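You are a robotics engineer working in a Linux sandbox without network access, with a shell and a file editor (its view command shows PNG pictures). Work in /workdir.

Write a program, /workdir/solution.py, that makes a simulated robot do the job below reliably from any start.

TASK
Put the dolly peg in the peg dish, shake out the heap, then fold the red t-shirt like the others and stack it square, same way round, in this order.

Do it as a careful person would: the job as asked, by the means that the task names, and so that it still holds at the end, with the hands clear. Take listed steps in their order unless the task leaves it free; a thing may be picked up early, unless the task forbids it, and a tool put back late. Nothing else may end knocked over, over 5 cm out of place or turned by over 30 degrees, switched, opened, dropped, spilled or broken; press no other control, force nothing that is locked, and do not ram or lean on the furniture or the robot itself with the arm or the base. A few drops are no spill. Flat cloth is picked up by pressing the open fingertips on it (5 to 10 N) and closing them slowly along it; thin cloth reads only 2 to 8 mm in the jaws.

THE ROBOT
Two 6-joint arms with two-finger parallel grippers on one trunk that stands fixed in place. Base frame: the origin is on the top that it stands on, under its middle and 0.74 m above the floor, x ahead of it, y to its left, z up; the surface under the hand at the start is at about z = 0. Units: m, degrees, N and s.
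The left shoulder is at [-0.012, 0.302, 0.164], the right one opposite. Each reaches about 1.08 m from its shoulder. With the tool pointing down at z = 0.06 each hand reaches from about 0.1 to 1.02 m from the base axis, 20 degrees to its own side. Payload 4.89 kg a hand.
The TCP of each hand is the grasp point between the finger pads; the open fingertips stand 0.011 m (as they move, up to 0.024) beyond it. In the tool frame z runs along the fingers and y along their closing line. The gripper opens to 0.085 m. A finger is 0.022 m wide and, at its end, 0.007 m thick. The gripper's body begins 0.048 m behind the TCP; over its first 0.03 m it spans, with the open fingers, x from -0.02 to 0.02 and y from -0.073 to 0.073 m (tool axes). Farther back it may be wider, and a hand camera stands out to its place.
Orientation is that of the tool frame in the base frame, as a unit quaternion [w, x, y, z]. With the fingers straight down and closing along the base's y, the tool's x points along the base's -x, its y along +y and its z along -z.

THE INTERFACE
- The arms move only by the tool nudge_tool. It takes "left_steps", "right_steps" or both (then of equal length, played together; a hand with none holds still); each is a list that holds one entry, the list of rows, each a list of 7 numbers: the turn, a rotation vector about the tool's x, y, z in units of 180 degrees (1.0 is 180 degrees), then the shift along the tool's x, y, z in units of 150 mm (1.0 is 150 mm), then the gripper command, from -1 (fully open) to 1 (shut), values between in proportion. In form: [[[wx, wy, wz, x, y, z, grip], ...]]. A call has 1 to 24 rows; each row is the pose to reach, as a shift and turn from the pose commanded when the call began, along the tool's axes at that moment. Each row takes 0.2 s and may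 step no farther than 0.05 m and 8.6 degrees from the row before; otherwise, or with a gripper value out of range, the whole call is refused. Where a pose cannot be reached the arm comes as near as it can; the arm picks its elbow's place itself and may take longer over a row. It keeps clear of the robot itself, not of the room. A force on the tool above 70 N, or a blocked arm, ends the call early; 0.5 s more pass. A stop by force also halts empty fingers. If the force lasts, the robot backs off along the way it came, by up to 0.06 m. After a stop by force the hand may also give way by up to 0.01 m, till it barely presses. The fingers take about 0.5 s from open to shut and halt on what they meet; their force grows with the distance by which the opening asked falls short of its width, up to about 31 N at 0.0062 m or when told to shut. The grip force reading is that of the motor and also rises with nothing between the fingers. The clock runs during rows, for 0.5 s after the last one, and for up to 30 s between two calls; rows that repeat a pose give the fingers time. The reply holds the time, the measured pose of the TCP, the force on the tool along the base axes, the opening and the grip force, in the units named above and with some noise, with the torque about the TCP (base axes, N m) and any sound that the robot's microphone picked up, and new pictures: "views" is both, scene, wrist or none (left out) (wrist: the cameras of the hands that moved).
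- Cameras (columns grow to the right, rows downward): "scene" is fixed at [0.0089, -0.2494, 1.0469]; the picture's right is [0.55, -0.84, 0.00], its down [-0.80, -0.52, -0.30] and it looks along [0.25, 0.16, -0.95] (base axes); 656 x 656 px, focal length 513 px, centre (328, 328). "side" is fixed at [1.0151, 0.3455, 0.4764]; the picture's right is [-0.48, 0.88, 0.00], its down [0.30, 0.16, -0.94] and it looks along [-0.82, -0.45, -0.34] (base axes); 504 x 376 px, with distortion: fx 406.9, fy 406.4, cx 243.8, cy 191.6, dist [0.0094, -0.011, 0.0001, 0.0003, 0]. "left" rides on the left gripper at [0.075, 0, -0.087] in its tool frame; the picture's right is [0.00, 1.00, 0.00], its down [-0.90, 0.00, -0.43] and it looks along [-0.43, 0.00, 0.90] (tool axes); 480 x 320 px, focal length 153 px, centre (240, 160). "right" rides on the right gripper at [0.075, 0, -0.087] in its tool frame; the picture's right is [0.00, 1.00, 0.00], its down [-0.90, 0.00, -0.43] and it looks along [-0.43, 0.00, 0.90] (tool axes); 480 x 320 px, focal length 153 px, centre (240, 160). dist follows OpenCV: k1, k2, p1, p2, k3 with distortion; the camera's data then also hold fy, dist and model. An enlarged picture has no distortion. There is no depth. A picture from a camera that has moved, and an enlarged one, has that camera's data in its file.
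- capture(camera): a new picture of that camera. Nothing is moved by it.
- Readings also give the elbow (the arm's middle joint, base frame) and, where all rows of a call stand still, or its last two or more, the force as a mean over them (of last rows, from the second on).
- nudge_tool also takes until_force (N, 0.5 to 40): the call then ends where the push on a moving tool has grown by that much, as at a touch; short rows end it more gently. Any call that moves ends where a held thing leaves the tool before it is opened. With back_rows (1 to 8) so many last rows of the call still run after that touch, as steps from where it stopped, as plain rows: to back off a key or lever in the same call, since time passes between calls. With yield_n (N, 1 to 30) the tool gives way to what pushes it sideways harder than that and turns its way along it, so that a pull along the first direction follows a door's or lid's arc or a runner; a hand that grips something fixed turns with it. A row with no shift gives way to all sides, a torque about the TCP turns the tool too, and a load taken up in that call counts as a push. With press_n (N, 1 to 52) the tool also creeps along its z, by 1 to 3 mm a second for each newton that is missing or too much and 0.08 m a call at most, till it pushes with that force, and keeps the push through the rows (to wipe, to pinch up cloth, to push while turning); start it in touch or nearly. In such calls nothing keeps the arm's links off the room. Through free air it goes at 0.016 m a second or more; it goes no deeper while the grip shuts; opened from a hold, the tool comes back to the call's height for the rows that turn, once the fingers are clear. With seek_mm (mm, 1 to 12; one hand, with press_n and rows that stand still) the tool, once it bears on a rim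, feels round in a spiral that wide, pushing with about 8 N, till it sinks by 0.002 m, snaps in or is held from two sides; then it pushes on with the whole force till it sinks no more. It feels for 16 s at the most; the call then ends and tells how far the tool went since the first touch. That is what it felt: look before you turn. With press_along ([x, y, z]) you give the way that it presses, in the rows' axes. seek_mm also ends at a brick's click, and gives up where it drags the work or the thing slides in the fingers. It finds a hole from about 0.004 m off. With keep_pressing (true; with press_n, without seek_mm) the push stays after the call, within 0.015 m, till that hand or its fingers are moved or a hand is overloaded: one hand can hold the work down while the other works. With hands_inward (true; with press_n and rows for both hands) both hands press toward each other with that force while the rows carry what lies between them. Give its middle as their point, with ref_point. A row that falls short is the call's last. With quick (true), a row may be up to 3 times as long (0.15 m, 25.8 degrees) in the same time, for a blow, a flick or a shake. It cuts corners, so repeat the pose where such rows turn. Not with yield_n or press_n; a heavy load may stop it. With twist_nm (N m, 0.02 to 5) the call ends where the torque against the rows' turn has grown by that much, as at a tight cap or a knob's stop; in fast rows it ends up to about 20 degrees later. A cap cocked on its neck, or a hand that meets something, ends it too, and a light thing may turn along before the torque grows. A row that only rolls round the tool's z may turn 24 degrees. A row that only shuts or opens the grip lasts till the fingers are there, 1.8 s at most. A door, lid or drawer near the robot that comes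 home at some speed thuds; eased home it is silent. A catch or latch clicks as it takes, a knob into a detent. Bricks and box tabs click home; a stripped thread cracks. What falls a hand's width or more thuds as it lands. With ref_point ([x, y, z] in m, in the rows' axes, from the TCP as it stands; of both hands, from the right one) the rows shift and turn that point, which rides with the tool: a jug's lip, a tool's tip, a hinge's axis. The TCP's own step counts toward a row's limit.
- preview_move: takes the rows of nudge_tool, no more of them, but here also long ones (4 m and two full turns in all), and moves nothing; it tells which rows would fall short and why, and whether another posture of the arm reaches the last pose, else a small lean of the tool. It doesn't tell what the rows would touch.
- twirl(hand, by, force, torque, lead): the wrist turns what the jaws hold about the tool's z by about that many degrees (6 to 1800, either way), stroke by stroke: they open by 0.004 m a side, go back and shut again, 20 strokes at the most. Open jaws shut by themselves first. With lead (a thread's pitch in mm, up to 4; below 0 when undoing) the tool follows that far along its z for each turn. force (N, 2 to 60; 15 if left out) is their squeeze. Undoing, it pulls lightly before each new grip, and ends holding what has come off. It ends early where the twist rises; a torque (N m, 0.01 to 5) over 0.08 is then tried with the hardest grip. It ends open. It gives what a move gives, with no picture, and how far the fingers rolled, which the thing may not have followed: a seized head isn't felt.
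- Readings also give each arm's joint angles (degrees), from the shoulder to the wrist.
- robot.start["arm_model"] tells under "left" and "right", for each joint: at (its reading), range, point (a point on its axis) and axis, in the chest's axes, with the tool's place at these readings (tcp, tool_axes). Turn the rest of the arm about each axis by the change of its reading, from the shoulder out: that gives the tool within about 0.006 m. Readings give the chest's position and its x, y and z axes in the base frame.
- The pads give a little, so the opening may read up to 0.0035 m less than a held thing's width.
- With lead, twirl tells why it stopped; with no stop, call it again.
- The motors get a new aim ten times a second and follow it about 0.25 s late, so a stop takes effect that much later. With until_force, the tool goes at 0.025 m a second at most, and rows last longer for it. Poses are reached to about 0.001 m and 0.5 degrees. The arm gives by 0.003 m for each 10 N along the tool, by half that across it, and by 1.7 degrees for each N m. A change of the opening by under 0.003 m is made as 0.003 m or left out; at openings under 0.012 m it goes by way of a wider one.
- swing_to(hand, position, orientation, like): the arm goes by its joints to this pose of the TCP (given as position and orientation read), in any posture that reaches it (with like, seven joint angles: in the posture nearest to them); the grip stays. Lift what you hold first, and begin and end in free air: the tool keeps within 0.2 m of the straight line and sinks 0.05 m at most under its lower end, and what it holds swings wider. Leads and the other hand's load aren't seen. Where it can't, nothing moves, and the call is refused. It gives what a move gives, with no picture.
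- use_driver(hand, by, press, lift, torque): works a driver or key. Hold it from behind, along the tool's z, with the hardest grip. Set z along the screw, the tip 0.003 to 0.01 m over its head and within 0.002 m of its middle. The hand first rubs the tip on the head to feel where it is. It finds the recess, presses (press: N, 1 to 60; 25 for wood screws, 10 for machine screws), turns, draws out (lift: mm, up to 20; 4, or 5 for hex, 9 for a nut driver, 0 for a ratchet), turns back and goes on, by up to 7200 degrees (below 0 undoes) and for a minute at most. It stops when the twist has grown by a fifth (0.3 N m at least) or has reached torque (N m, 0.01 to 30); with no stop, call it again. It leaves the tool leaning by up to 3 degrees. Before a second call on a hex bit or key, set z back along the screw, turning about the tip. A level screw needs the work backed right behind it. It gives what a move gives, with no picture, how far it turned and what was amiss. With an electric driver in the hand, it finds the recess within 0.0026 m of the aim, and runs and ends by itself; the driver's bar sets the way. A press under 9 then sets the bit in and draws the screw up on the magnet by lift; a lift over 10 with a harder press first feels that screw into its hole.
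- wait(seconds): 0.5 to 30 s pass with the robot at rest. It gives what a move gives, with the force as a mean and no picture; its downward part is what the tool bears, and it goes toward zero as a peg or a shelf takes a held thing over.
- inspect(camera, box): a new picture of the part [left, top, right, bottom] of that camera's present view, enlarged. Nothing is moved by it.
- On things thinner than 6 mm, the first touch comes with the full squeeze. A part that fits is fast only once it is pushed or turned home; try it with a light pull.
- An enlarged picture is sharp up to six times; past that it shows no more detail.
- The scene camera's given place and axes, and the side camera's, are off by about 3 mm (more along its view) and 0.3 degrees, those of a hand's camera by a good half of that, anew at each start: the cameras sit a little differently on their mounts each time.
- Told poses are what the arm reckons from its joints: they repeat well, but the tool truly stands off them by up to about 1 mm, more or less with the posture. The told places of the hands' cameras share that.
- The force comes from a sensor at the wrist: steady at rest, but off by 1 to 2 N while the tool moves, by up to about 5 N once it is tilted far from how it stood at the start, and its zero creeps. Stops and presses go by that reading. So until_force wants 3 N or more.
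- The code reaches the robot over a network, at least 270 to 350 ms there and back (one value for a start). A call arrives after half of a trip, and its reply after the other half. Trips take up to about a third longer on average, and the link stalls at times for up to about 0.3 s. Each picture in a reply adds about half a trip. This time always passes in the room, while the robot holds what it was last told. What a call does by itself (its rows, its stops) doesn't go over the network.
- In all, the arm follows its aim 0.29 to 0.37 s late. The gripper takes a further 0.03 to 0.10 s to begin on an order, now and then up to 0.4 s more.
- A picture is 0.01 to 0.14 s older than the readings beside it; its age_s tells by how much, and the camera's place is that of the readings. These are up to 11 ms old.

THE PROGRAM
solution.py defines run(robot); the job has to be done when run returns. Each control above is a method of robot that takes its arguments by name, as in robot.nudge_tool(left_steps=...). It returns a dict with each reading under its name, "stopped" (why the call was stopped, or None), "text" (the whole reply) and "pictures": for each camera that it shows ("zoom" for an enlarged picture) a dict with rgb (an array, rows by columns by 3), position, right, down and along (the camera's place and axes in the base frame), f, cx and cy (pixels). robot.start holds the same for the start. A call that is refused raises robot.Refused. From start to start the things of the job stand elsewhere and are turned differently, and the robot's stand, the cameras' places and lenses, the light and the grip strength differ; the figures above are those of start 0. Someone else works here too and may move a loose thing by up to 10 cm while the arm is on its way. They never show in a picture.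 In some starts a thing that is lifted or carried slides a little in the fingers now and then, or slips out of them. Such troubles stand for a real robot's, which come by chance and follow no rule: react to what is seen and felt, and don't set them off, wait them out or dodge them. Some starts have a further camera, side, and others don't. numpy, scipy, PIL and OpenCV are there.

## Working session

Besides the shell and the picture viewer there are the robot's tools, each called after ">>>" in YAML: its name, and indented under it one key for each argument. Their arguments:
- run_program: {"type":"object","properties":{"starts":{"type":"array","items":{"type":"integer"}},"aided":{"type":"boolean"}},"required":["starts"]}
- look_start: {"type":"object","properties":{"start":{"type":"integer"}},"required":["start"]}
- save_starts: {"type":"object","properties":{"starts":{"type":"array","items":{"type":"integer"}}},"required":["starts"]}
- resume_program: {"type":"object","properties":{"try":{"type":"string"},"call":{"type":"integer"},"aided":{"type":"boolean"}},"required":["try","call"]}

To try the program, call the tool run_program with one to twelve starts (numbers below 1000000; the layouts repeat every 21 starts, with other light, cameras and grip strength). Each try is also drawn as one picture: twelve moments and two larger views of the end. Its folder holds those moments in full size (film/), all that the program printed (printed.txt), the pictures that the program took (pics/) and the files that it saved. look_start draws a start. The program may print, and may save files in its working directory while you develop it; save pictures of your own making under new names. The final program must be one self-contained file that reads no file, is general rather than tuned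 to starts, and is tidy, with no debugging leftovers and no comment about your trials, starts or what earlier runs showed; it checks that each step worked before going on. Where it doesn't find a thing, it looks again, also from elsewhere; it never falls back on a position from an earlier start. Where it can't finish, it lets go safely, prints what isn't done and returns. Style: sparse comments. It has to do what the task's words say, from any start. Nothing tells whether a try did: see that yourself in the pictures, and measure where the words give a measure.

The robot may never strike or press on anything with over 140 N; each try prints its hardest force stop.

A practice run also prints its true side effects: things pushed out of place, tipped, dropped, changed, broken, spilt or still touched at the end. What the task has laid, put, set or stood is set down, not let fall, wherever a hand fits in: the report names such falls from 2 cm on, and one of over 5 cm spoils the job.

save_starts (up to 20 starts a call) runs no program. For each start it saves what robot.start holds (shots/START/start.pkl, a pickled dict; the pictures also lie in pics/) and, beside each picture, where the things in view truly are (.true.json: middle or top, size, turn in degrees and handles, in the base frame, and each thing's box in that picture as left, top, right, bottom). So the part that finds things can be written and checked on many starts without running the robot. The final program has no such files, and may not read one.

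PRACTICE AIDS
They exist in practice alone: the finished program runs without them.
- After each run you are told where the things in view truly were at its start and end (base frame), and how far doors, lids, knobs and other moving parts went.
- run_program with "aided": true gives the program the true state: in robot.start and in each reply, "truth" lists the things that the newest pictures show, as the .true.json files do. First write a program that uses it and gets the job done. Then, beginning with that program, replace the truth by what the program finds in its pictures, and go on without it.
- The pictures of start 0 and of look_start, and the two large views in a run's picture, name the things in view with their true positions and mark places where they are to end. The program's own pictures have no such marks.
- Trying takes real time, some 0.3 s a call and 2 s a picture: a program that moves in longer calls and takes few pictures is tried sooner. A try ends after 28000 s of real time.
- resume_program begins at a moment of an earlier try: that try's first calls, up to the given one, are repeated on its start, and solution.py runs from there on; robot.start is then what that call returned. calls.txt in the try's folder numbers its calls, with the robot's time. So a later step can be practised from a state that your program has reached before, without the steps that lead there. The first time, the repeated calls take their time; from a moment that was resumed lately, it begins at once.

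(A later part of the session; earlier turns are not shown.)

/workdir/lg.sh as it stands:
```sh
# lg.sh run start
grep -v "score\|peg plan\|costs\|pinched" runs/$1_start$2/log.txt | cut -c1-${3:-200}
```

```bash
cd /workdir && for s in 21 41; do echo == $s; sh lg.sh 019 $s 170 | grep -E "^see|fit|^trail|^lay|DROP|STOP|UNT|foldable|REACH|facing"; done
```

```text
== 21
see 31 [ 0.308 -0.464  7.523  0.209  0.189] 0.029 [(0.2, 0.103)]
   fit 1.54 flat 3.85 fault 0.205 [  0.28  -0.54 353.54 270.21  -0.  ]
trail right [ 0.394 -0.431] [ 0.51 -0.51] [0.58 0.02]
see 64 [ 0.537 -0.153 78.344  0.406  0.155] 0.047 [(0.33, 0.05)]
   fit 0.49 flat 1.96 fault 0.116 [  0.61  -0.19 264.72  90.    -0.  ]
trail right [ 0.514 -0.339] [ 0.51 -0.51] [0.58 0.02]
see 95 [ 0.538 -0.153 78.297  0.401  0.149] 0.044 [(0.32, 0.06)]
   fit 0.56 flat 2.14 fault 0.121 [  0.63  -0.19 263.02  90.24  -0.  ]
trail right [ 0.501 -0.334] [ 0.51 -0.51] [0.58 0.02]
see 128 [ 0.537 -0.148 87.106  0.49   0.15 ] 0.047 [(0.35, 0.04)]
   fit 0.59 flat 1.98 fault 0.116 [  0.46  -0.17 271.01 270.03  -0.  ]
trail right [ 0.592 -0.264] [ 0.51 -0.51] [0.58 0.02]
see 166 [ 0.576 -0.176 81.298  0.416  0.216] 0.056 [(0.4, 0.049)]
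   fit 0.34 flat 1.48 fault 0.156 [  0.66  -0.19 271.96  89.98  -0.  ]
trail right [ 0.571 -0.37 ] [ 0.51 -0.51] [0.58 0.02]
see 200 [ 0.536 -0.186 96.573  0.435  0.173] 0.044 [(0.31, 0.053)]
   fit 0.61 flat 2.17 fault 0.178 [  0.65  -0.22 254.97  89.99  -0.  ]
lay [ 0.56 -0.18] 87 0.412 -> [ 0.36 -0.29] 202.5 -1 112
   DROPPED [0.0045, 0.0]
see 241 [ 0.567  0.041 66.742  0.225  0.16 ] 0.027 [(0.18, 0.093)]
   fit 1.59 flat 4.19 fault 0.197 [  0.63  -0.02 241.39  90.    -0.  ]
trail right [0.642 0.102] [ 0.51 -0.51] [0.58 0.02]
see 282 [ 0.559 -0.171 61.601  0.405  0.212] 0.055 [(0.39, 0.046)]
   fit 0.41 flat 1.53 fault 0.088 [  0.45  -0.16 354.52 165.93   0.01]
lay [ 0.56 -0.17] 85 0.407 -> [ 0.36 -0.29] 202.5 -1 112
   DROPPED [0.0, 0.0039]
see 319 [ 0.585 -0.368 31.979  0.243  0.19 ] 0.03 [(0.22, 0.081)]
   fit 1.33 flat 3.62 fault 0.166 [  0.64  -0.44  27.82 269.52  -0.  ]
trail right [ 0.721 -0.384] [ 0.51 -0.51] [0.58 0.02]
see 355 [ 0.536 -0.199 77.027  0.494  0.163] 0.049 [(0.36, 0.047)]
   fit 0.50 flat 1.83 fault 0.132 [  0.45  -0.23 247.84 270.2   -0.  ]
trail right [ 0.587 -0.267] [ 0.51 -0.51] [0.58 0.02]
   STOP stopped in row 4 (right hand): the held thing left the tool; the commanded pose is now the measured one [] {'right': ([0.51, -0.51, 0.59, -38.7, 0.0, 0.0, 0.0], [
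   DROPPED [0.0348, 0.0]
see 376 [ 0.537 -0.202 76.251  0.489  0.162] 0.05 [(0.36, 0.045)]
   fit 0.51 flat 1.82 fault 0.150 [  0.44  -0.24 260.34 270.05  -0.  ]
trail right [0.584 0.023] [ 0.51 -0.51] [0.58 0.02]
see 412 [ 0.529 -0.216 69.241  0.502  0.152] 0.049 [(0.36, 0.038)]
   fit 0.50 flat 1.87 fault 0.115 [ 0.45 -0.2  66.74 90.05 -0.  ]
lay [ 0.5 -0.2] 70 0.47 -> [ 0.36 -0.29] 202.5 -1 112
see 452 [  0.479  -0.24  111.724   0.531   0.316] 0.1 [(0.7, 0.019)]
   fit 0.05 flat 0.45 fault 0.094 [  0.41  -0.26 346.66 218.58   0.07]
lay [ 0.57 -0.3 ] 78 0.253 -> [ 0.32 -0.27] 217.5 -1 128
see 486 [  0.467  -0.189 126.414   0.43    0.414] 0.129 [(0.89, 0.03)]
   fit 0.08 flat 0.11 fault 0.024 [  0.45  -0.17 224.62 171.14   0.21]
REACH [0.248 0.185] face -1 lays 0
facing -1 [(55, 1), (97, 1), (157, -1), (42, -1)] 38
lay [ 0.32 -0.27] 128 0.29 -> [ 0.32 -0.27] 217.5 -1 128
see 517 [ 0.436 -0.16  39.648  0.43   0.418] 0.134 [(0.92, 0.039)]
   fit 0.05 flat 0.07 fault 0.011 [  0.43  -0.17 221.78  73.87   0.21]
REACH [0.2   0.218] face -1 lays 1
facing -1 [(55, 1), (98, 1), (158, -1), (42, -1)] 38
lay [ 0.32 -0.28] 130 0.297 -> [ 0.32 -0.27] 217.5 -1 128
see 548 [ 0.438 -0.173 38.471  0.436  0.412] 0.138 [(0.93, 0.036)]
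   fit 0.05 flat 0.06 fault 0.008 [  0.43  -0.18 219.9   67.15   0.22]
REACH [0.209 0.203] face -1 lays 2
facing -1 [(57, 1), (100, 1), (159, -1), (43, -1)] 38
lay [ 0.31 -0.28] 128 0.298 -> [ 0.32 -0.27] 217.5 -1 128
== 41
see 31 [  0.691   0.636 121.792   0.211   0.191] 0.029 [(0.2, 0.103)]
   fit 1.48 flat 3.75 fault 0.206 [  0.78   0.64 107.56 270.07  -0.  ]
trail left [0.597 0.679] [0.61 0.75] [0.68 0.22]
see 68 [ 0.653  0.367 86.778  0.425  0.188] 0.058 [(0.4, 0.048)]
   fit 0.31 flat 1.42 fault 0.119 [  0.74   0.37  87.11 269.43   0.  ]
trail left [0.687 0.561] [0.61 0.75] [0.68 0.22]
see 106 [ 0.632  0.393 88.189  0.435  0.171] 0.05 [(0.36, 0.044)]
   fit 0.45 flat 1.81 fault 0.118 [ 0.56  0.42 91.71 90.09 -0.  ]
lay [0.64 0.39] 103 0.419 -> [0.67 0.47] 0.0 1 90
   DROPPED [0.0043, 0.0]
see 144 [0.419 0.59  8.701 0.195 0.183] 0.025 [(0.18, 0.093)]
   fit 1.78 flat 4.55 fault 0.216 [  0.46   0.52 199.86  90.03  -0.  ]
trail left [0.33  0.654] [0.61 0.75] [0.68 0.22]
see 179 [ 0.658  0.314 70.59   0.329  0.25 ] 0.053 [(0.37, 0.062)]
   fit 0.51 flat 1.67 fault 0.106 [  0.81   0.31   5.63 347.85  -0.01]
trail left [0.799 0.4  ] [0.61 0.75] [0.68 0.22]
see 218 [  0.659   0.4   100.826   0.438   0.186] 0.059 [(0.41, 0.043)]
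   fit 0.28 flat 1.38 fault 0.146 [  0.72   0.43  84.34 269.67  -0.  ]
lay [0.67 0.4 ] 88 0.417 -> [0.67 0.47] 0.0 1 90
see 255 [ 0.569  0.478 90.785  0.485  0.251] 0.076 [(0.54, 0.04)]
   fit 0.14 flat 0.85 fault 0.124 [  0.67   0.49 217.66 143.42   0.02]
trail left [0.686 0.252] [0.61 0.75] [0.68 0.22]
see 290 [ 0.638  0.447 88.136  0.478  0.175] 0.056 [(0.39, 0.046)]
   fit 0.32 flat 1.51 fault 0.115 [  0.72   0.44 273.6   89.89  -0.  ]
lay [0.66 0.45] 94 0.448 -> [0.67 0.47] 0.0 1 90
see 328 [ 0.575  0.452 86.489  0.478  0.261] 0.083 [(0.57, 0.042)]
   fit 0.09 flat 0.73 fault 0.066 [  0.67   0.43 292.87  62.09   0.03]
lay [0.59 0.61] 22 0.253 -> [0.4  0.51] 157.5 -1 68
   STOP stopped in row 3 (right hand): the arm was blocked (forearm on something outside); the commanded pose is now the measured one [] {'left': ([0.71, 0.66, 0.0, -32.9
   DROPPED [0.0353, 0.0355]
see 341 [ 0.575  0.451 85.552  0.476  0.265] 0.083 [(0.58, 0.042)]
   fit 0.09 flat 0.74 fault 0.068 [  0.68   0.43 292.97  61.92   0.02]
lay [0.59 0.6 ] 23 0.244 -> [0.4  0.51] 157.5 -1 68
   DROPPED [0.0048, 0.0]
see 363 [ 0.575  0.454 85.057  0.47   0.27 ] 0.085 [(0.59, 0.041)]
   fit 0.08 flat 0.70 fault 0.061 [  0.67   0.44 293.55  60.46   0.03]
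trail left [0.678 0.224] [0.61 0.75] [0.68 0.22]
see 402 [ 0.639  0.435 97.506  0.474  0.175] 0.06 [(0.43, 0.039)]
   fit 0.28 flat 1.31 fault 0.104 [  0.72   0.48  97.43 270.12  -0.  ]
lay [0.67 0.44] 90 0.449 -> [0.67 0.47] 0.0 1 90
   DROPPED [0.0031, 0.0]
see 439 [0.377 0.61  7.87  0.191 0.161] 0.022 [(0.16, 0.105)]
   fit 2.13 flat 5.30 fault 0.235 [  0.41   0.71 162.09 269.99  -0.  ]
trail left [0.431 0.553] [0.61 0.75] [0.68 0.22]
see 473 [ 0.669  0.355 85.733  0.317  0.167] 0.033 [(0.24, 0.066)]
   fit 1.10 flat 3.18 fault 0.150 [  0.6    0.37 250.37 270.02  -0.  ]
trail left [0.683 0.498] [0.61 0.75] [0.68 0.22]
see 508 [  0.665   0.366 106.486   0.387   0.166] 0.039 [(0.28, 0.06)]
   fit 0.76 flat 2.53 fault 0.101 [  0.72   0.39  88.6  270.06  -0.  ]
trail left [0.593 0.531] [0.61 0.75] [0.68 0.22]
see 544 [ 0.627  0.376 91.245  0.416  0.165] 0.052 [(0.36, 0.044)]
   fit 0.39 flat 1.70 fault 0.128 [  0.55   0.38 106.88  89.76  -0.  ]
trail left [0.561 0.456] [0.61 0.75] [0.68 0.22]
```

```bash
cd /workdir && ls && wc -l src/*.py && cat src/a_head.py src/x_dbg.py src/x_dev.py src/b_arms.py
```

```text
build.sh
dev.py
exp.py
grid.py
lay.json
lay2.json
lg.sh
m.py
mock.py
old
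pics
runs
sh.py
shots
solution.py
src
start0
t1.py
t10.py
t11.py
t12.py
t13.py
t14.py
t15.py
t16.py
t2.py
t3.py
t4.py
t5.py
t6.py
t7.py
t8.py
t9.py
t_fk.py
tools.py
top.py
v
zs.py
    55 src/a_head.py
   336 src/b_arms.py
   167 src/c_view.py
   144 src/d_shirt.py
    27 src/e1.py
    52 src/e2.py
    34 src/e3.py
    35 src/e4.py
    54 src/e5.py
    42 src/e6.py
    34 src/e7.py
    30 src/e8.py
    42 src/e9.py
   189 src/e_room.py
   226 src/f_cloth.py
   571 src/g_job.py
    75 src/motion0.py
    49 src/util0.py
    76 src/x2.py
    40 src/x_dbg.py
     8 src/x_dev.py
     1 src/x_model.py
    63 src/x_util.py
     1 src/x_var.py
  2351 total
"""Put the dolly peg in its dish, shake out the red t-shirt, fold it like the others and stack it."""
import itertools

import cv2
import numpy as np
from scipy import ndimage, optimize, stats
from scipy.spatial.transform import Rotation

HANDS = ("left", "right")
SIDE = {"left": 1, "right": -1}
OTHER = {"left": "right", "right": "left"}
WIDE = 0.085
UP = np.array([0.0, 0.0, 1.0])


class GiveUp(Exception):
    pass


def first(items):
    return items[0]


def norm(v):
    return np.linalg.norm(v, axis=-1)


def unit(v):
    v = np.asarray(v, float)
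    return v / np.maximum(norm(v), 1e-9)[..., None]


def heading(v):
    v = np.asarray(v, float)
    return np.degrees(np.arctan2(v[..., 1], v[..., 0]))


def towards(angle):
    return np.stack([np.cos(np.radians(angle)), np.sin(np.radians(angle))], -1)


def across(v):
    v = np.asarray(v, float)
    return np.stack([-v[..., 1], v[..., 0]], -1)


def wrap(angle, period=360):
    return (angle + period / 2) % period - period / 2


def at_height(xy, z):
    xy = np.asarray(xy, float)[..., :2]
    return np.concatenate([xy, np.broadcast_to(z, xy.shape[:-1])[..., None]], -1)


import time as _t, os as _os, pickle as _pk, sys as _sys
_T0 = _t.time(); _LOG = []
VAR = dict(steps=16, cycles=3, peg=False)
SNAP = {}
def snap(job, centre, radius=0.2, c='side'):
    if VAR.get('mock') or c not in job.robot.start['pictures']: return
    v = View(job.robot.start['pictures'][c]); px = v.pixel(np.array(centre)); r = v.f * radius / norm(np.array(centre) - v.position)
    box = [int(b) for b in (max(px[0] - r * 1.3, 0), max(px[1] - r, 0), min(px[0] + r * 1.3, v.size[0]), min(px[1] + r, v.size[1]))]
    if box[2] > box[0] + 20 and box[3] > box[1] + 20: job.arms.call('inspect', camera=c, box=box)
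def stereo(job, centre):
    if VAR.get('mock'): return
    h = job.eyes.hand; p = job.arms.sent[h]
    job.arms.run({h: [changed(p, p[:2] + 0.06 * unit(across(p[:2] - job.arms.arm[h].base[:2])) * SIDE[h])]}, rest=1)
    job.eyes.zoom(h, centre, 0.18, job.surface(centre) + 0.02)
def log(*a):
    line = ' '.join(str(x) for x in a); _LOG.append(line)
    if VAR.get('print'): print(line)
    else: open('log.txt', 'a').write(line + '\n')
def truth(arms):
    return [(x.get('lies_open'), x.get('top_z')) for x in arms.now.get('truth', []) if x['name'] == 'red t-shirt'] or ''
np.set_printoptions(suppress=True, linewidth=200)
def dump(job):
    if VAR.get('mock'): return
    r = job.room; F = lambda f: (f.origin, f.angle)
    _pk.dump(dict(model=job.robot.start['arm_model'], edge=r.edge.astype('f4'), fixed=r.fixed, things={k: (F(v[0]), *v[1:]) for k, v in r.things.items()},
                  pile_size=job.pile_size), open('state.pkl', 'wb'))
def revive(robot, path, centre, radius=0.3):
    d = _pk.load(open(path, 'rb'))
    class R:
        start = {**robot.start, 'arm_model': d['model']}
        def __getattr__(s, k): return getattr(robot, k)
    job = Job(R())
    r = job.room = Room.__new__(Room)
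    r.cells = r.CORNER + r.CELL * lattice(*map(np.arange, r.SHAPE)); r.edge, r.fixed, r.things = d['edge'], d['fixed'], {}
    r.note(**{k: (Frame(*v[0]), *v[1:]) for k, v in d['things'].items()})
    job.pile, job.pile_size = r.things['pile'][0], d['pile_size']
    job.arms.ground, job.hands = r.height, Hands(job.arms, r)
    job.centre, job.radius = np.array(centre, float), radius
    job.plan_sites()
    return job
def dev(robot):
    if VAR.get('mock'): return False
    VAR['start'] = int(_os.getcwd().split('start')[-1].split('_')[0])
    if robot.start['time_s'] > 1:
        exec(open('/workdir/exp.py').read(), globals())
        experiment(robot)
        return True
    return False
# ---------------------------------------------------------------- arms
# A pose is [x, y, z, yaw, lean x, lean y, opening] of the shut fingertips. At yaw 0 the jaws close
# along the base's y; the lean (degrees) is the way that the fingers point, off the vertical.

TIP = 0.0243
CAMERA = np.array([0.075, 0, -0.088 - TIP])
LEANS = np.vstack([[0, 0]] + [size * towards(np.arange(n) * 360 / n) for size, n in ((11, 6), (23, 12), (37, 14))])


def pose(xy, z, yaw, opening=0.0, lean=(0, 0)):
    xy, lean = np.asarray(xy, float), np.asarray(lean, float)
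    return np.stack(np.broadcast_arrays(xy[..., 0], xy[..., 1], z, yaw, lean[..., 0], lean[..., 1], opening), -1)


def changed(old, xy=None, z=None, yaw=None, opening=None, lean=None):
    new = np.array(old, float)
    for where, value in ((slice(0, 2), xy), (2, z), (3, yaw), (slice(4, 6), lean), (6, opening)):
        if value is not None:
            new[..., where] = value
    return new


def tool_turn(poses):
    poses = np.atleast_2d(poses)
    nil = np.zeros(len(poses))
    lean = Rotation.from_rotvec(np.c_[poses[:, 5], -poses[:, 4], nil], degrees=True)
    return lean * Rotation.from_rotvec(np.c_[nil, nil, poses[:, 3]], degrees=True) * Rotation.from_quat([0, 1, 0, 0])


def segment_gaps(a, b, c, d):
    u, v, w = b - a, d - c, a - c
    uu, uv, vv, uw, vw = (np.einsum("...i,...i", p, q) for p, q in ((u, u), (u, v), (v, v), (u, w), (v, w)))
    s = np.clip((uv * vw - vv * uw) / (uu * vv - uv ** 2 + 1e-12), 0, 1)
    t = np.clip((uv * s + vw) / (vv + 1e-12), 0, 1)
    s = np.clip((uv * t - uw) / (uu + 1e-12), 0, 1)
    return norm(w + s[..., None] * u - t[..., None] * v)


def least_gap(one, other):
    """Between two sets of capsules, each given as (starts, ends, radii)."""
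    (a, b, r), (c, d, s) = one, other
    gaps = segment_gaps(a[..., :, None, :], b[..., :, None, :], c[..., None, :, :], d[..., None, :, :])
    return (gaps - r[:, None] - s).min((-1, -2))


def some(capsules, which):
    return capsules[0][..., which, :], capsules[1][..., which, :], capsules[2][which]


def lack(value, least):
    return np.maximum(least - value, 0)


class Arm:
    """Reach and outline (capsules, from the base out to the hand's camera) of one arm."""
    RADII = np.array([0.075, 0.062, 0.052, 0.062, 0.044, 0.042, 0.042, 0.042, 0.022, 0.014, 0.022])
    MAST = (np.array([[0.03, 0, 0.03], [-0.04, 0, 0.1]]), np.array([[-0.04, 0, 0.1], [-0.04, 0, 1]]), np.array([0.04, 0.03]))
    NEAREST, FARTHEST = 0.21, 0.785

    def __init__(self, start, hand):
        model = start["arm_model"][hand]
        point = np.array(model["point"]) + start["chest position"]
        axis = np.array(model["axis"])
        self.side, self.base = SIDE[hand], point[0]
        flat = point - np.outer((point - self.base) @ axis[1], axis[1])
        wrist = point[5] + axis[5] * ((point[6] - point[5]) @ axis[5])
        self.upper, self.fore = norm(flat[3] - flat[1]), norm(flat[4] - flat[3])
        self.offset, self.link = abs((wrist - self.base) @ axis[1]), norm(wrist - point[5])
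        self.tool = norm(np.array(model["tcp"]) + start["chest position"] - wrist) + TIP

    def solve(self, poses):
        poses = np.atleast_2d(poses)
        axes = tool_turn(poses).as_matrix()
        wrist = poses[:, :3] - self.tool * axes[..., 2]
        out = (wrist - self.base)[:, :2]
        swing = heading(out) + self.side * np.degrees(np.arcsin(self.offset / np.maximum(norm(out), self.offset)))
        ahead = at_height(towards(swing), 0)
        inward = self.side * np.cross(ahead, UP)
        link = unit(self.side * np.cross(inward, axes[..., 2]))
        knuckle = wrist - self.link * link - self.offset * inward
        return dict(axes=axes, wrist=wrist, swing=swing, ahead=ahead, inward=inward, link=link, knuckle=knuckle,
                    span=norm(knuckle - self.base), radial=((knuckle - self.base) * ahead).sum(-1))

    def slack(self, poses):
        """By how much (m) the poses lie inside the arm's easy reach."""
        s = self.solve(poses)
        return np.minimum.reduce([self.FARTHEST - s["span"], s["span"] - self.NEAREST, s["radial"] - 0.13])

    def leaned(self, poses, most=55):
        """The poses, leaned away from the base or toward it as little as reach asks."""
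        poses = np.array(np.atleast_2d(poses), float)
        short = np.nonzero(self.slack(poses) < 0)[0]
        if len(short):
            far = self.solve(poses[short])["span"] > self.FARTHEST
            way = unit(poses[short, :2] - self.base[:2]) * np.where(far, 1, -1)[:, None]
            low, high = np.zeros(len(short)), lack((poses[short, 4:6] * way).sum(-1), most)
            for _ in range(8):
                trial = poses[short]
                trial[:, 4:6] += way * (low + high)[:, None] / 2
                good = self.slack(trial) >= 0
                low, high = np.where(good, low, (low + high) / 2), np.where(good, (low + high) / 2, high)
            poses[short, 4:6] += way * high[:, None]
        return poses

    def capsules(self, poses):
        poses = np.atleast_2d(poses)
        s = self.solve(poses)
        tip, inward, knuckle, wrist = poses[:, :3], s["inward"], s["knuckle"], s["wrist"]
        base = self.base + 0 * tip
        x, y, z = s["axes"].transpose(2, 0, 1)
        span = np.minimum(s["span"], self.upper + self.fore - 1e-4)
        rise = np.arctan2(knuckle[:, 2] - base[:, 2], s["radial"])
        rise += np.arccos(np.clip((span ** 2 + self.upper ** 2 - self.fore ** 2) / (2 * span * self.upper), -1, 1))
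        elbow = base + self.upper * (np.cos(rise)[:, None] * s["ahead"] + np.sin(rise)[:, None] * UP)
        jaws, pads = np.maximum(poses[:, 6:] / 2 + 0.01, 0.042) * y, poses[:, 6:] / 2 * y
        ends = [(base - 0.12 * UP, base), (base, base + 0.16 * inward), (base + 0.138 * inward, elbow + 0.138 * inward),
                (elbow + 0.16 * inward, elbow), (elbow, knuckle), (knuckle - 0.02 * inward, knuckle + self.offset * inward),
                (wrist - (self.link + 0.03) * s["link"], wrist), (wrist - 0.03 * z, tip - 0.134 * z),
                (tip - 0.079 * z - jaws, tip - 0.079 * z + jaws), (tip - 0.024 * z - pads, tip - 0.024 * z + pads),
                (tip - 0.144 * z, tip - 0.119 * z + 0.075 * x)]
        return (*np.array(ends).transpose(1, 2, 0, 3), self.RADII)

    def strain(self, poses, ground):
        """A penalty for poses out of reach, wound up, or near the table, the mast or the arm's own base."""
        poses = np.atleast_2d(poses)
        body = self.capsules(poses)
        a, b, radii = some(body, [5, 6, 7, 8, 10])
        height = np.minimum(*[p[..., 2] - ground(p[..., :2]) for p in (a, b)]) - radii
        mast = least_gap(some(body, slice(2, None)), self.MAST)
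        own = least_gap(some(body, slice(7, None)), some(body, slice(0, 3)))
        twist = np.abs(poses[:, 3] - self.solve(poses)["swing"])
        return (4000 * (lack(self.slack(poses), -0.002) + lack(height.min(-1), 0.01)) + 6 * lack(152, twist)
                + 2000 * (lack(mast, 0.03) + lack(own, 0.045)))

    def yaw_near(self, xy, yaw, period=360):
        """The equal of a yaw that winds the wrist least."""
        easy = self.solve(pose(xy, 0.1, 0))["swing"].reshape(np.shape(xy)[:-1])
        return easy + wrap(yaw - easy, period)


class Arms:
    """Plans and plays runs of poses on both arms and keeps track of what was commanded."""
    MARGIN = 0.04

    def __init__(self, robot):
        self.robot, self.now = robot, dict(robot.start)
        self.arm = {h: Arm(robot.start, h) for h in HANDS}
        self.sent = {h: pose((0, 0), 0, 0, min(self.opening(h), WIDE)) for h in HANDS}
        self.ground = lambda xy: 0 * xy[..., 0]
        for h in HANDS:
            self.reread(h)

    def call(self, name, **arguments):
        reply = getattr(self.robot, name)(**arguments)
        self.now.update(reply)
        return reply

    def turn(self, hand):
        return Rotation.from_quat(np.roll(self.now[hand + "_orientation"], -1))

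    def place(self, hand):
        return self.now[hand + "_position"] + self.turn(hand).apply(TIP * UP)

    def opening(self, hand):
        return self.now[hand + "_opening"]

    def reread(self, hand):
        z, place = self.turn(hand).apply(UP), self.place(hand)
        lean = unit(z[:2]) * np.degrees(np.arccos(np.clip(-z[2], -1, 1)))
        upright = Rotation.from_rotvec([-lean[1], lean[0], 0], degrees=True) * self.turn(hand)
        yaw = self.arm[hand].yaw_near(place[:2], heading(upright.apply([-1, 0, 0])))
        self.sent[hand] = pose(place, place[2], yaw, self.sent[hand][6], lean)

    def body(self, hand, poses=None):
        return self.arm[hand].capsules(self.sent[hand] if poses is None else poses)

    def clearance(self, poses):
        return least_gap(*[self.body(h, poses.get(h)) for h in HANDS])

    def awkward(self, hand, wanted, taken):
        """The cost of taking one pose for another; near the table a lean along the jaws costs most."""
        extra = taken[:, 4:6] - wanted[:, 4:6]
        askew = np.abs((extra * towards(taken[:, 3] + 90)).sum(-1))
        low = wanted[:, 2] < 0.012
        return (0.2 + 0.4 * low) * norm(extra) + 1.2 * low * askew + self.arm[hand].strain(taken, self.ground)

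    def leanings(self, hand, wanted):
        """A pose with every spare lean, and their costs."""
        taken = self.arm[hand].leaned(changed([wanted] * len(LEANS), lean=wanted[4:6] + LEANS))
        return taken, self.awkward(hand, wanted[None], taken)

    def choices(self, wanted):
        """The leanings of both hands, and the cost of each pair of them."""
        taken, cost = zip(*[self.leanings(h, wanted[h]) if h in wanted else (self.sent[h][None], np.zeros(1)) for h in HANDS])
        taken = dict(zip(HANDS, taken))
        (a, b, radii), right = (self.body(h, taken[h]) for h in HANDS)
        gap = least_gap((a[:, None], b[:, None], radii), right)
        return taken, cost[0][:, None] + cost[1] + 2000 * lack(gap, self.MARGIN)

    def plain_cost(self, ways):
        taken = {h: self.arm[h].leaned(w) for h, w in ways.items()}
        strain = sum(self.arm[h].strain(t, self.ground) for h, t in taken.items())
        return taken, strain + 2000 * lack(self.clearance(taken), self.MARGIN)

    def eased(self, ways):
        """The ways, with the leans that keep the arms clear of each other and of the room."""
        ways = self.track(ways, 0.12, 40)
        taken, cost = self.plain_cost(ways)
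        if cost.max() < 1:
            return taken
        last, total, trail = {h: self.sent[h][None] for h in HANDS}, np.zeros((1, 1)), []
        for wanted in zip(*ways.values()):
            taken, cost = self.choices(dict(zip(ways, wanted)))
            left, right = (norm(last[h][:, None, 4:6] - taken[h][:, 4:6]) ** 2 / 60 for h in HANDS)
            by_left = total[:, None, :] + left[:, :, None]
            by_both = by_left.min(0)[:, :, None] + right
            trail.append((taken, by_left.argmin(0), by_both.argmin(1)))
            last, total = taken, by_both.min(1) + cost
        i, j = np.unravel_index(total.argmin(), total.shape)
        best = {h: [] for h in HANDS}
        for taken, left, right in trail[::-1]:
            best["left"].append(taken["left"][i])
            best["right"].append(taken["right"][j])
            i, j = left[i, right[i, j]], right[i, j]
        return {h: np.array(best[h][::-1]) for h in ways}

    def track(self, ways, step=0.048, turn=8.2):
        """Rows (as poses) through the waypoints; all hands pass their n-th waypoints together."""
        last, rows = self.sent, {h: [] for h in ways}
        for goals in zip(*ways.values()):
            goals = dict(zip(ways, goals))
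            count = int(np.ceil(max(max(norm(goal[:3] - last[h][:3]) / step, norm(goal[3:6] - last[h][3:6]) / turn, 1)
                                    for h, goal in goals.items())))
            for h, goal in goals.items():
                rows[h] += list(np.linspace(last[h], goal, count + 1)[1:])
            last = goals
        return {h: np.array(r) for h, r in rows.items()}

    def play(self, track, **options):
        """Sends the rows; returns whether all of them ran."""
        track = {h: self.arm[h].leaned(t) for h, t in track.items()}
        limit = (0.149, 25.5) if options.get("quick") else (0.0495, 8.5)
        while True:
            before, over = {h: np.vstack([self.sent[h], t[:-1]]) for h, t in track.items()}, False
            for h, t in track.items():
                was, will = tool_turn(before[h]), tool_turn(t)
                shift = t[:, :3] - before[h][:, :3] - will.apply(TIP * UP) + was.apply(TIP * UP)
                over = over | (norm(shift) > limit[0]) | (np.degrees((was.inv() * will).magnitude()) > limit[1])
            if not over.any():
                break
            track = {h: np.insert(t, np.nonzero(over)[0], ((t + before[h]) / 2)[over], 0) for h, t in track.items()}
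        row = 0
        while row < len(over):
            count = min(24, len(over) - row)
            for h, t in track.items():
                wound = np.nonzero(norm(t[row:row + count, 3:6] - self.sent[h][3:6]) > 150)[0]
                count = min([count, *wound])
            if not self.send({h: t[row:row + count] for h, t in track.items()}, options):
                return False
            row += count
        return True

    def send(self, rows, options):
        steps = {}
        for h, t in rows.items():
            back = tool_turn(self.sent[h])[0].inv()
            turn = back * tool_turn(t)
            shift = back.apply(t[:, :3] - self.sent[h][:3]) - turn.apply(TIP * UP) + TIP * UP
            grip = np.clip(1 - 2 * t[:, 6] / WIDE, -1, 1)
            steps[h + "_steps"] = [np.c_[turn.as_rotvec() / np.pi, shift / 0.15, grip].tolist()]
        reply = self.call("nudge_tool", **steps, **options)
        done = not reply["stopped"] and all(norm(self.place(h) - t[-1, :3]) < 0.1 if "press_n" in options
                                            else norm(self.place(h) - t[-1, :3]) < 0.025 for h, t in rows.items())
        short = "out of reach" in reply["text"]
        for h, t in rows.items():
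            steady = np.ptp(np.vstack([self.sent[h], t])[:, 3:6], axis=0).max() < 0.01
            opening = t[-1, 6] if done or np.ptp(t[:, 6]) == 0 else self.sent[h][6]
            self.sent[h] = changed(t[-1], opening=opening)
            if short or not (done or steady):
                self.reread(h)
            elif not done or "press_n" in options:
                self.sent[h][:3] = self.place(h)
        if short or not done and 'until_force' not in options: log('   STOP', reply['stopped'], [l for l in reply['text'].split('\n') if 'reach' in l or 'clear' in l or 'short' in l], {h: (t[-1].round(2).tolist(), self.sent[h].round(2).tolist()) for h, t in rows.items()}, 'gap %.3f' % self.clearance({})[0])  #DBG
        return done

    def run(self, ways, step=0.048, rest=0, **options):
        track = self.track(ways, step, 20 if options.get("quick") else 8.2)
        return self.play({h: np.vstack([t] + [t[-1]] * rest) for h, t in track.items()}, **options)

    def go(self, ways, step=0.048, rest=0):
        return self.run(self.eased(ways), step, rest)

    def arc(self, hand, goal):
        """Waypoints that rise and swing round the arm's base to the goal."""
        base, now = self.arm[hand].base[:2], self.sent[hand]
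        way = np.linspace(now, goal, 4)
        ends = np.array([now[:2], goal[:2]]) - base
        way[:, :2] = base + np.linspace(*norm(ends), 4)[:, None] * towards(np.linspace(*heading(ends), 4))
        way[:3, 2] = np.maximum(way[:3, 2], 0.15)
        way[1:, 6] = goal[6]
        return way

    def park(self, hand, busy, sight):
        """A pose for an idle hand, clear of the other's poses, of what hangs from them and of lines of sight."""
        arm, other = self.arm[hand], self.arm[OTHER[hand]]
        xy = arm.base[:2] + 0.42 * towards(arm.side * np.array([10, 35, 60, 85, 110]))
        parks = np.vstack([changed(self.sent[hand], z=max(self.sent[hand][2], 0.25)),
                           pose(xy, 0.3, arm.yaw_near(xy, self.sent[hand][3], 60), self.sent[hand][6])])
        a, b, radii = arm.capsules(parks)
        busy = other.leaned(np.vstack([busy, changed(busy, z=0.1)]))
        gap = least_gap((a[:, None], b[:, None], radii), other.capsules(busy)).min(1)
        hiding = lack(least_gap(some((a, b, radii), slice(1, None)), sight), 0.04) if sight else 0
        return parks[np.argmin(2 * lack(gap, 0.1) + hiding + 0.001 * np.arange(len(parks)))]

    def untangle(self):
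        """Draws both hands up and back toward their own sides."""
        goals = {h: changed(p, p[:2] + 0.12 * unit(self.arm[h].base[:2] + (0.3, 0) - p[:2]), max(p[2], 0.2)) for h, p in self.sent.items()}
        self.go({h: [changed(self.sent[h], z=goal[2]), goal] for h, goal in goals.items()})

    def fly(self, goals, busy=(), sight=None, rest=0):
        """Brings free hands to their goals, together or in turn; a hand without a goal makes room."""
        goals = dict(goals)
        for h in set(HANDS) - set(goals):
            goals[h] = self.park(h, np.vstack([goals[OTHER[h]], *busy]), sight)
        for _ in range(4):
            ways = {h: self.arc(h, goals[h]) for h in HANDS}
            orders = [ways] + [{h: np.vstack([ways[h], [goals[h]] * 3]), OTHER[h]: ways[OTHER[h]][[0, 0, 0, 0, 1, 2, 3]]}
                               for h in HANDS]
            costs = [self.plain_cost(self.track(order, 0.1, 40))[1].max() + 10 * bool(k) for k, order in enumerate(orders)]
            for k in np.argsort(costs):
                ways = self.eased(orders[k])
                if self.clearance(self.track(ways)).min() > min(0.015, self.clearance({})[0] - 0.003):
                    return self.run(ways, 0.1, rest, quick=True)
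            log('   UNTANGLE', {h: (self.sent[h].round(2).tolist(), goals[h].round(2).tolist()) for h in HANDS})  #DBG
            self.untangle()
        return False
```

```bash
cd /workdir && cat src/f_cloth.py
```

```text
# ---------------------------------------------------------------- handling cloth

JAWS, PRESS = 0.035, 7


class Dropped(Exception):
    """A pinch missed, the cloth slipped, or a move with it was cut short."""


class Sites:
    """Finds where on the table the cloth can be laid and worked on."""

    def __init__(self, arms, room):
        self.arms, self.room = arms, room
        cells = room.cells[::4, ::4]
        self.bases, self.efforts = np.array([arms.arm[h].base[:2] for h in HANDS]), {}
        for hand, high in itertools.product(HANDS, (False, True)):
            xy, arm, costs = cells.reshape(-1, 2), arms.arm[hand], []
            for spin in (-90, 90):
                wanted = pose(xy, 0.45 * high, arm.yaw_near(xy, heading(xy - arm.base[:2])) + spin)
                taken = arm.leaned(wanted)
                costs.append(norm(taken[:, 4:6]) ** 2 / (90 if high else 25) + np.minimum(arm.strain(taken, arms.ground), 400))
            robot = np.minimum(norm(xy[:, None] - self.bases).min(1), norm(xy) + 0.1)
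            cramped = (20 * lack(robot, 0.4)) ** 2 + (8 * lack(0.7, norm(xy - arm.base[:2]))) ** 2
            self.efforts[hand, high] = (np.min(costs, 0) + cramped).reshape(cells.shape[:2])

    def effort(self, hand, xy, high=False):
        index = np.moveaxis((xy - Room.CORNER) / (4 * Room.CELL), -1, 0)
        return ndimage.map_coordinates(self.efforts[hand, high], index, order=1, mode="nearest")

    def crossing(self, left, right, high):
        """How much the arms are in each other's way with their fingertips at these points."""
        bodies = []
        for hand, xy in zip(HANDS, (left, right)):
            wanted = pose(xy, 0.45 * high, heading(left - right), 0, -12 * SIDE[hand] * unit(left - right))
            bodies.append(some(self.arms.body(hand, self.arms.arm[hand].leaned(wanted)), slice(0, 10)))
        return 15 * (lack(least_gap(*bodies), 0.05) / 0.05) ** 2

    def pair_cost(self, left, right):
        left, right = np.atleast_2d(left, right)
        return (self.effort("left", left) + self.effort("right", right) + self.crossing(left, right, False))[0]

    def winding(self, first, second):
        """The cost, for the wrists, of bringing the hands from one pair of points (left, right) to another."""
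        turns = [Hold.uncrossed(heading(pair[0] - pair[1])) - heading(pair - self.bases) for pair in map(np.array, (first, second))]
        return (0.02 * lack(115, np.abs(turns[1] - turns[0])) ** 2).sum()

    def find(self, footprint, pairs=(), shared=(), carries=(), hands=HANDS):
        """Cost and frame of the best site at each heading. Pairs are (left point, right point, high); shared pairs may be
        taken either way round, or one by one; carries are (point, high) for one of the given hands."""
        room = self.room
        middle, cells = footprint.mean(0), room.cells[::4, ::4].reshape(-1, 2)
        cells = cells[(room.inside(cells) > 0.1) & (room.clear(cells) > 0.1) & (cells[:, 0] > 0.25)]
        ring = spaced(footprint, 0.03)
        body = np.vstack([ring, (ring[::2] + middle) / 2])

        def costs(origins, axes, exact):
            def both(left, right, high=False):
                left, right = origins + left @ axes, origins + right @ axes
                return self.effort("left", left, high) + self.effort("right", right, high) + (exact and self.crossing(left, right, high))
            points = origins[:, None] + body @ axes
            clear, inside = room.clear(points).min(1), room.inside(points).min(1)
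            cost = 1500 * lack(clear, 0.025) + 400 * lack(clear, 0.07) + 1200 * lack(inside, 0.01) + 250 * lack(inside, 0.05)
            cost += sum(both(*pair) for pair in pairs)
            for pair in shared:
                singly = sum(np.minimum(*[self.effort(h, origins + point @ axes) for h in HANDS]) for point in pair)
                cost += np.minimum.reduce([both(*pair), both(*pair[::-1]), singly + 50])
            return cost + np.min([sum(self.effort(h, origins + p @ axes, high) for p, high in carries) + 0 * cost for h in hands], 0)

        found = []
        for angle in np.arange(0, 360, 7.5):
            axes = Frame((0, 0), angle).axes
            origins = cells - middle @ axes
            cost = costs(origins, axes, False)
            best = np.argsort(cost)[:60:3]
            origins = origins[best]
            cost = costs(origins, axes, True) if cost.min() < 400 else cost[best]
            found.append((cost.min(), Frame(origins[cost.argmin()], angle)))
        return found


class Hold:
    """Poses of two hands on one cloth, from the point between them and the heading of the line from right to left."""

    def __init__(self, picks, tilt=0):
        self.picks, self.tilt = picks, tilt
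        span = picks["left"][:2] - picks["right"][:2]
        self.middle, self.width, self.line = picks["right"][:2] + span / 2, norm(span), self.uncrossed(heading(span))

    @staticmethod
    def uncrossed(line):
        return 90 + wrap(line - 90)

    def at(self, middle, z, line, lean=(0, 0)):
        way = towards(line)
        return {h: pose(middle + SIDE[h] * way * self.width / 2, z, self.picks[h][3] + line - self.line, 0,
                        lean - SIDE[h] * way * self.tilt) for h in HANDS}


def abreast(along, width, order):
    """Two points side by side in a frame, the left hand's first; with order +1 it is the left one."""
    return np.array([(along, order * width / 2), (along, -order * width / 2)])


def together(stops):
    return {h: np.array([stop[h] for stop in stops]) for h in stops[0]}


class Hands:
    """Pinches, carries, shakes and lays cloth."""

    def __init__(self, arms, room):
        self.arms, self.room = arms, room

    def yaws(self, hand, point, out):
        """Both yaws at which the jaws close along a direction."""
        return [self.arms.arm[hand].yaw_near(point, heading(out) + spin) for spin in (-90, 90)]

    def cost(self, stops):
        """How hard a run of poses for one hand or both is to follow."""
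        twists = [abs(p[3] - self.arms.arm[h].solve(p)["swing"][0]) for stop in stops for h, p in stop.items()]
        cost = sum(0.03 * abs(p[3] - self.arms.sent[h][3]) for h, p in stops[0].items()) + 0.6 * lack(120, max(twists))
        if len(stops[0]) == 2:
            return cost + sum(self.arms.choices(stop)[1].min() for stop in stops)
        return cost + sum(self.arms.leanings(*item)[1].min() for stop in stops for item in stop.items())

    def cheapest(self, options, extras=0):
        costs = np.add([self.cost(stops) for stops in options], extras)
        log('   costs', np.round(costs))  #DBG
        return options[np.argmin(costs)]

    def touch(self, ways, clear, step=0.004):
        """Follows the ways, and over their last stretch feels along the fingers for what lies there."""
        ends = {}
        for h, way in ways.items():
            x, y, z = tool_turn(way[-1]).as_matrix()[0].T
            way[-1, :3] += z / z[2] * (way[-1, 6] / 2 * abs(y[2]) + 0.011 * abs(x[2]))
            ends[h] = way[-1:].copy()
            way[-1, :3] += z / z[2] * clear
        if not self.arms.run(ways):
            return False
        if clear:
            self.arms.run(ends, step, until_force=4)
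        return True

    def pinch(self, picks, clear=0.0, busy=()):
        arms = self.arms
        if not (arms.fly({h: changed(p, z=p[2] + 0.1) for h, p in picks.items()}, [*picks.values(), *busy])
                and self.touch(arms.eased({h: [changed(p, z=p[2] + 0.004)] for h, p in picks.items()}), clear)):
            raise Dropped
        closing = {h: changed([arms.sent[h]] * 10, opening=arms.sent[h][6] * np.r_[[1] * 5, 0.8, 0.6, 0.4, 0, 0]) for h in picks}
        for rows in closing.values():
            # Leaning jaws sink as they shut, so that the lower finger stays on the table.
            _, y, z = tool_turn(rows[0]).as_matrix()[0].T
            rows[:, :3] -= np.outer((rows[0, 6] - rows[:, 6]) / 2 * abs(y[2]), z / z[2])
        if not arms.play(closing, press_n=PRESS):
            arms.run({h: [changed(arms.sent[h], z=arms.sent[h][2] + 0.002, opening=0)] for h in picks}, rest=2)
        log('   pinched', {h: (self.arms.place(h).round(3).tolist(), self.arms.sent[h][3:6].round().tolist(), self.arms.opening(h), self.arms.now[h + '_wrist_force'][2]) for h in picks})  #DBG
        self.check(picks)

    def check(self, hands):
        if not all(0.0006 < self.arms.opening(h) < 0.03 for h in hands):
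            raise Dropped

    def carry(self, stops, step=0.048, rest=0):
        if not self.arms.go(together(stops), step, rest):
            raise Dropped
        self.check(stops[0])

    def shake(self, hands, times=2):
        rows = {h: [changed(self.arms.sent[h], z=self.arms.sent[h][2] - dip) for dip in (0.11, 0.11, 0, 0) * times] for h in hands}
        if not self.arms.play(rows, quick=True):
            raise Dropped
        self.check(hands)

    def stretch(self, most):
        """Draws the hands apart until the cloth is taut; returns the width at which it hangs easy."""
        sent = self.arms.sent
        span = sent["left"][:2] - sent["right"][:2]
        more = max(most - norm(span), 0.002) * unit(span) / 2
        self.arms.run({h: [changed(sent[h], sent[h][:2] + SIDE[h] * more)] for h in HANDS}, 0.01, until_force=4)
        self.check(HANDS)
        return norm(sent["left"][:2] - sent["right"][:2]) - 0.015

    def release(self, aways, rise=0.002, opening=0.024, draw=0.03):
        """Opens a little, and draws the fingers off the edge before they go up."""
        ways = {}
        for h, away in aways.items():
            here = changed(self.arms.sent[h], opening=opening)
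            ways[h] = [here, here, changed(here, here[:2] + draw * away, here[2] + rise),
                       changed(here, here[:2] + (draw + 0.01) * away, here[2] + 0.09)]
        self.arms.go(ways, 0.03)

    def share_out(self, grips):
        """Cost, and first and last poses, of the best way to give the hands grips, each (point, way out, path)."""
        options = []
        for hands in itertools.permutations(HANDS, len(grips)):
            for yaws in itertools.product(*[self.yaws(h, *grip[:2]) for h, grip in zip(hands, grips)]):
                options.append([{h: pose(grip[0], 0, yaw, JAWS) for h, grip, yaw in zip(hands, grips, yaws)},
                                {h: pose(grip[2][-1], grip[2][-1, 2], yaw, 0, grip[2][-1, 3:]) for h, grip, yaw in zip(hands, grips, yaws)}])
        return min(((self.cost(stops), stops[0]) for stops in options), key=first)

    def lead(self, grips, away):
        """Pinches points of the edge and leads them along their paths."""
        picks = self.share_out(grips)[1]
        ways = {h: pose(path, path[:, 2], pick[3], 0, path[:, 3:]) for (h, pick), (_, _, path) in zip(picks.items(), grips)}
        self.pinch(picks, 0, list(ways.values()))
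        self.carry([dict(zip(ways, stop)) for stop in zip(*ways.values())], 0.03, rest=1)
        self.release(dict.fromkeys(picks, away), 0.002 + 0.0003 * VAR['sidelean'])

    def let_go(self):
        """Lowers whatever the hands still hold, over free table if it hangs, and opens them."""
        arms = self.arms
        holding = [h for h in HANDS if arms.sent[h][6] < 0.012 and arms.opening(h) > 0.0006]
        if holding:
            spot = np.mean([arms.sent[h][:2] for h in holding], 0)
            cells = self.room.cells[::4, ::4].reshape(-1, 2)
            free = np.minimum.reduce([self.room.inside(cells), self.room.clear(cells), 0.2 + 0 * cells[:, 0]])
            shift = (cells[np.argmax(free - 0.15 * norm(cells - spot))] - spot) * (arms.sent[holding[0]][2] > 0.1)
            if len(holding) == 1 and shift.any():
                arms.fly({holding[0]: arms.sent[holding[0]]}, [changed(arms.sent[holding[0]], spot + shift)])
            over = {h: changed(arms.sent[h], arms.sent[h][:2] + shift) for h in holding}
            down = {h: changed(p, z=min(p[2], self.room.height(p[:2]) + 0.045), lean=(0, 0)) for h, p in over.items()}
            arms.go(together([over, down]))
        opened = {h: changed(arms.sent[h], opening=max(arms.sent[h][6], JAWS)) for h in HANDS}
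        arms.run(together([opened, opened, {h: changed(p, z=max(p[2], 0.18)) for h, p in opened.items()}]))
```

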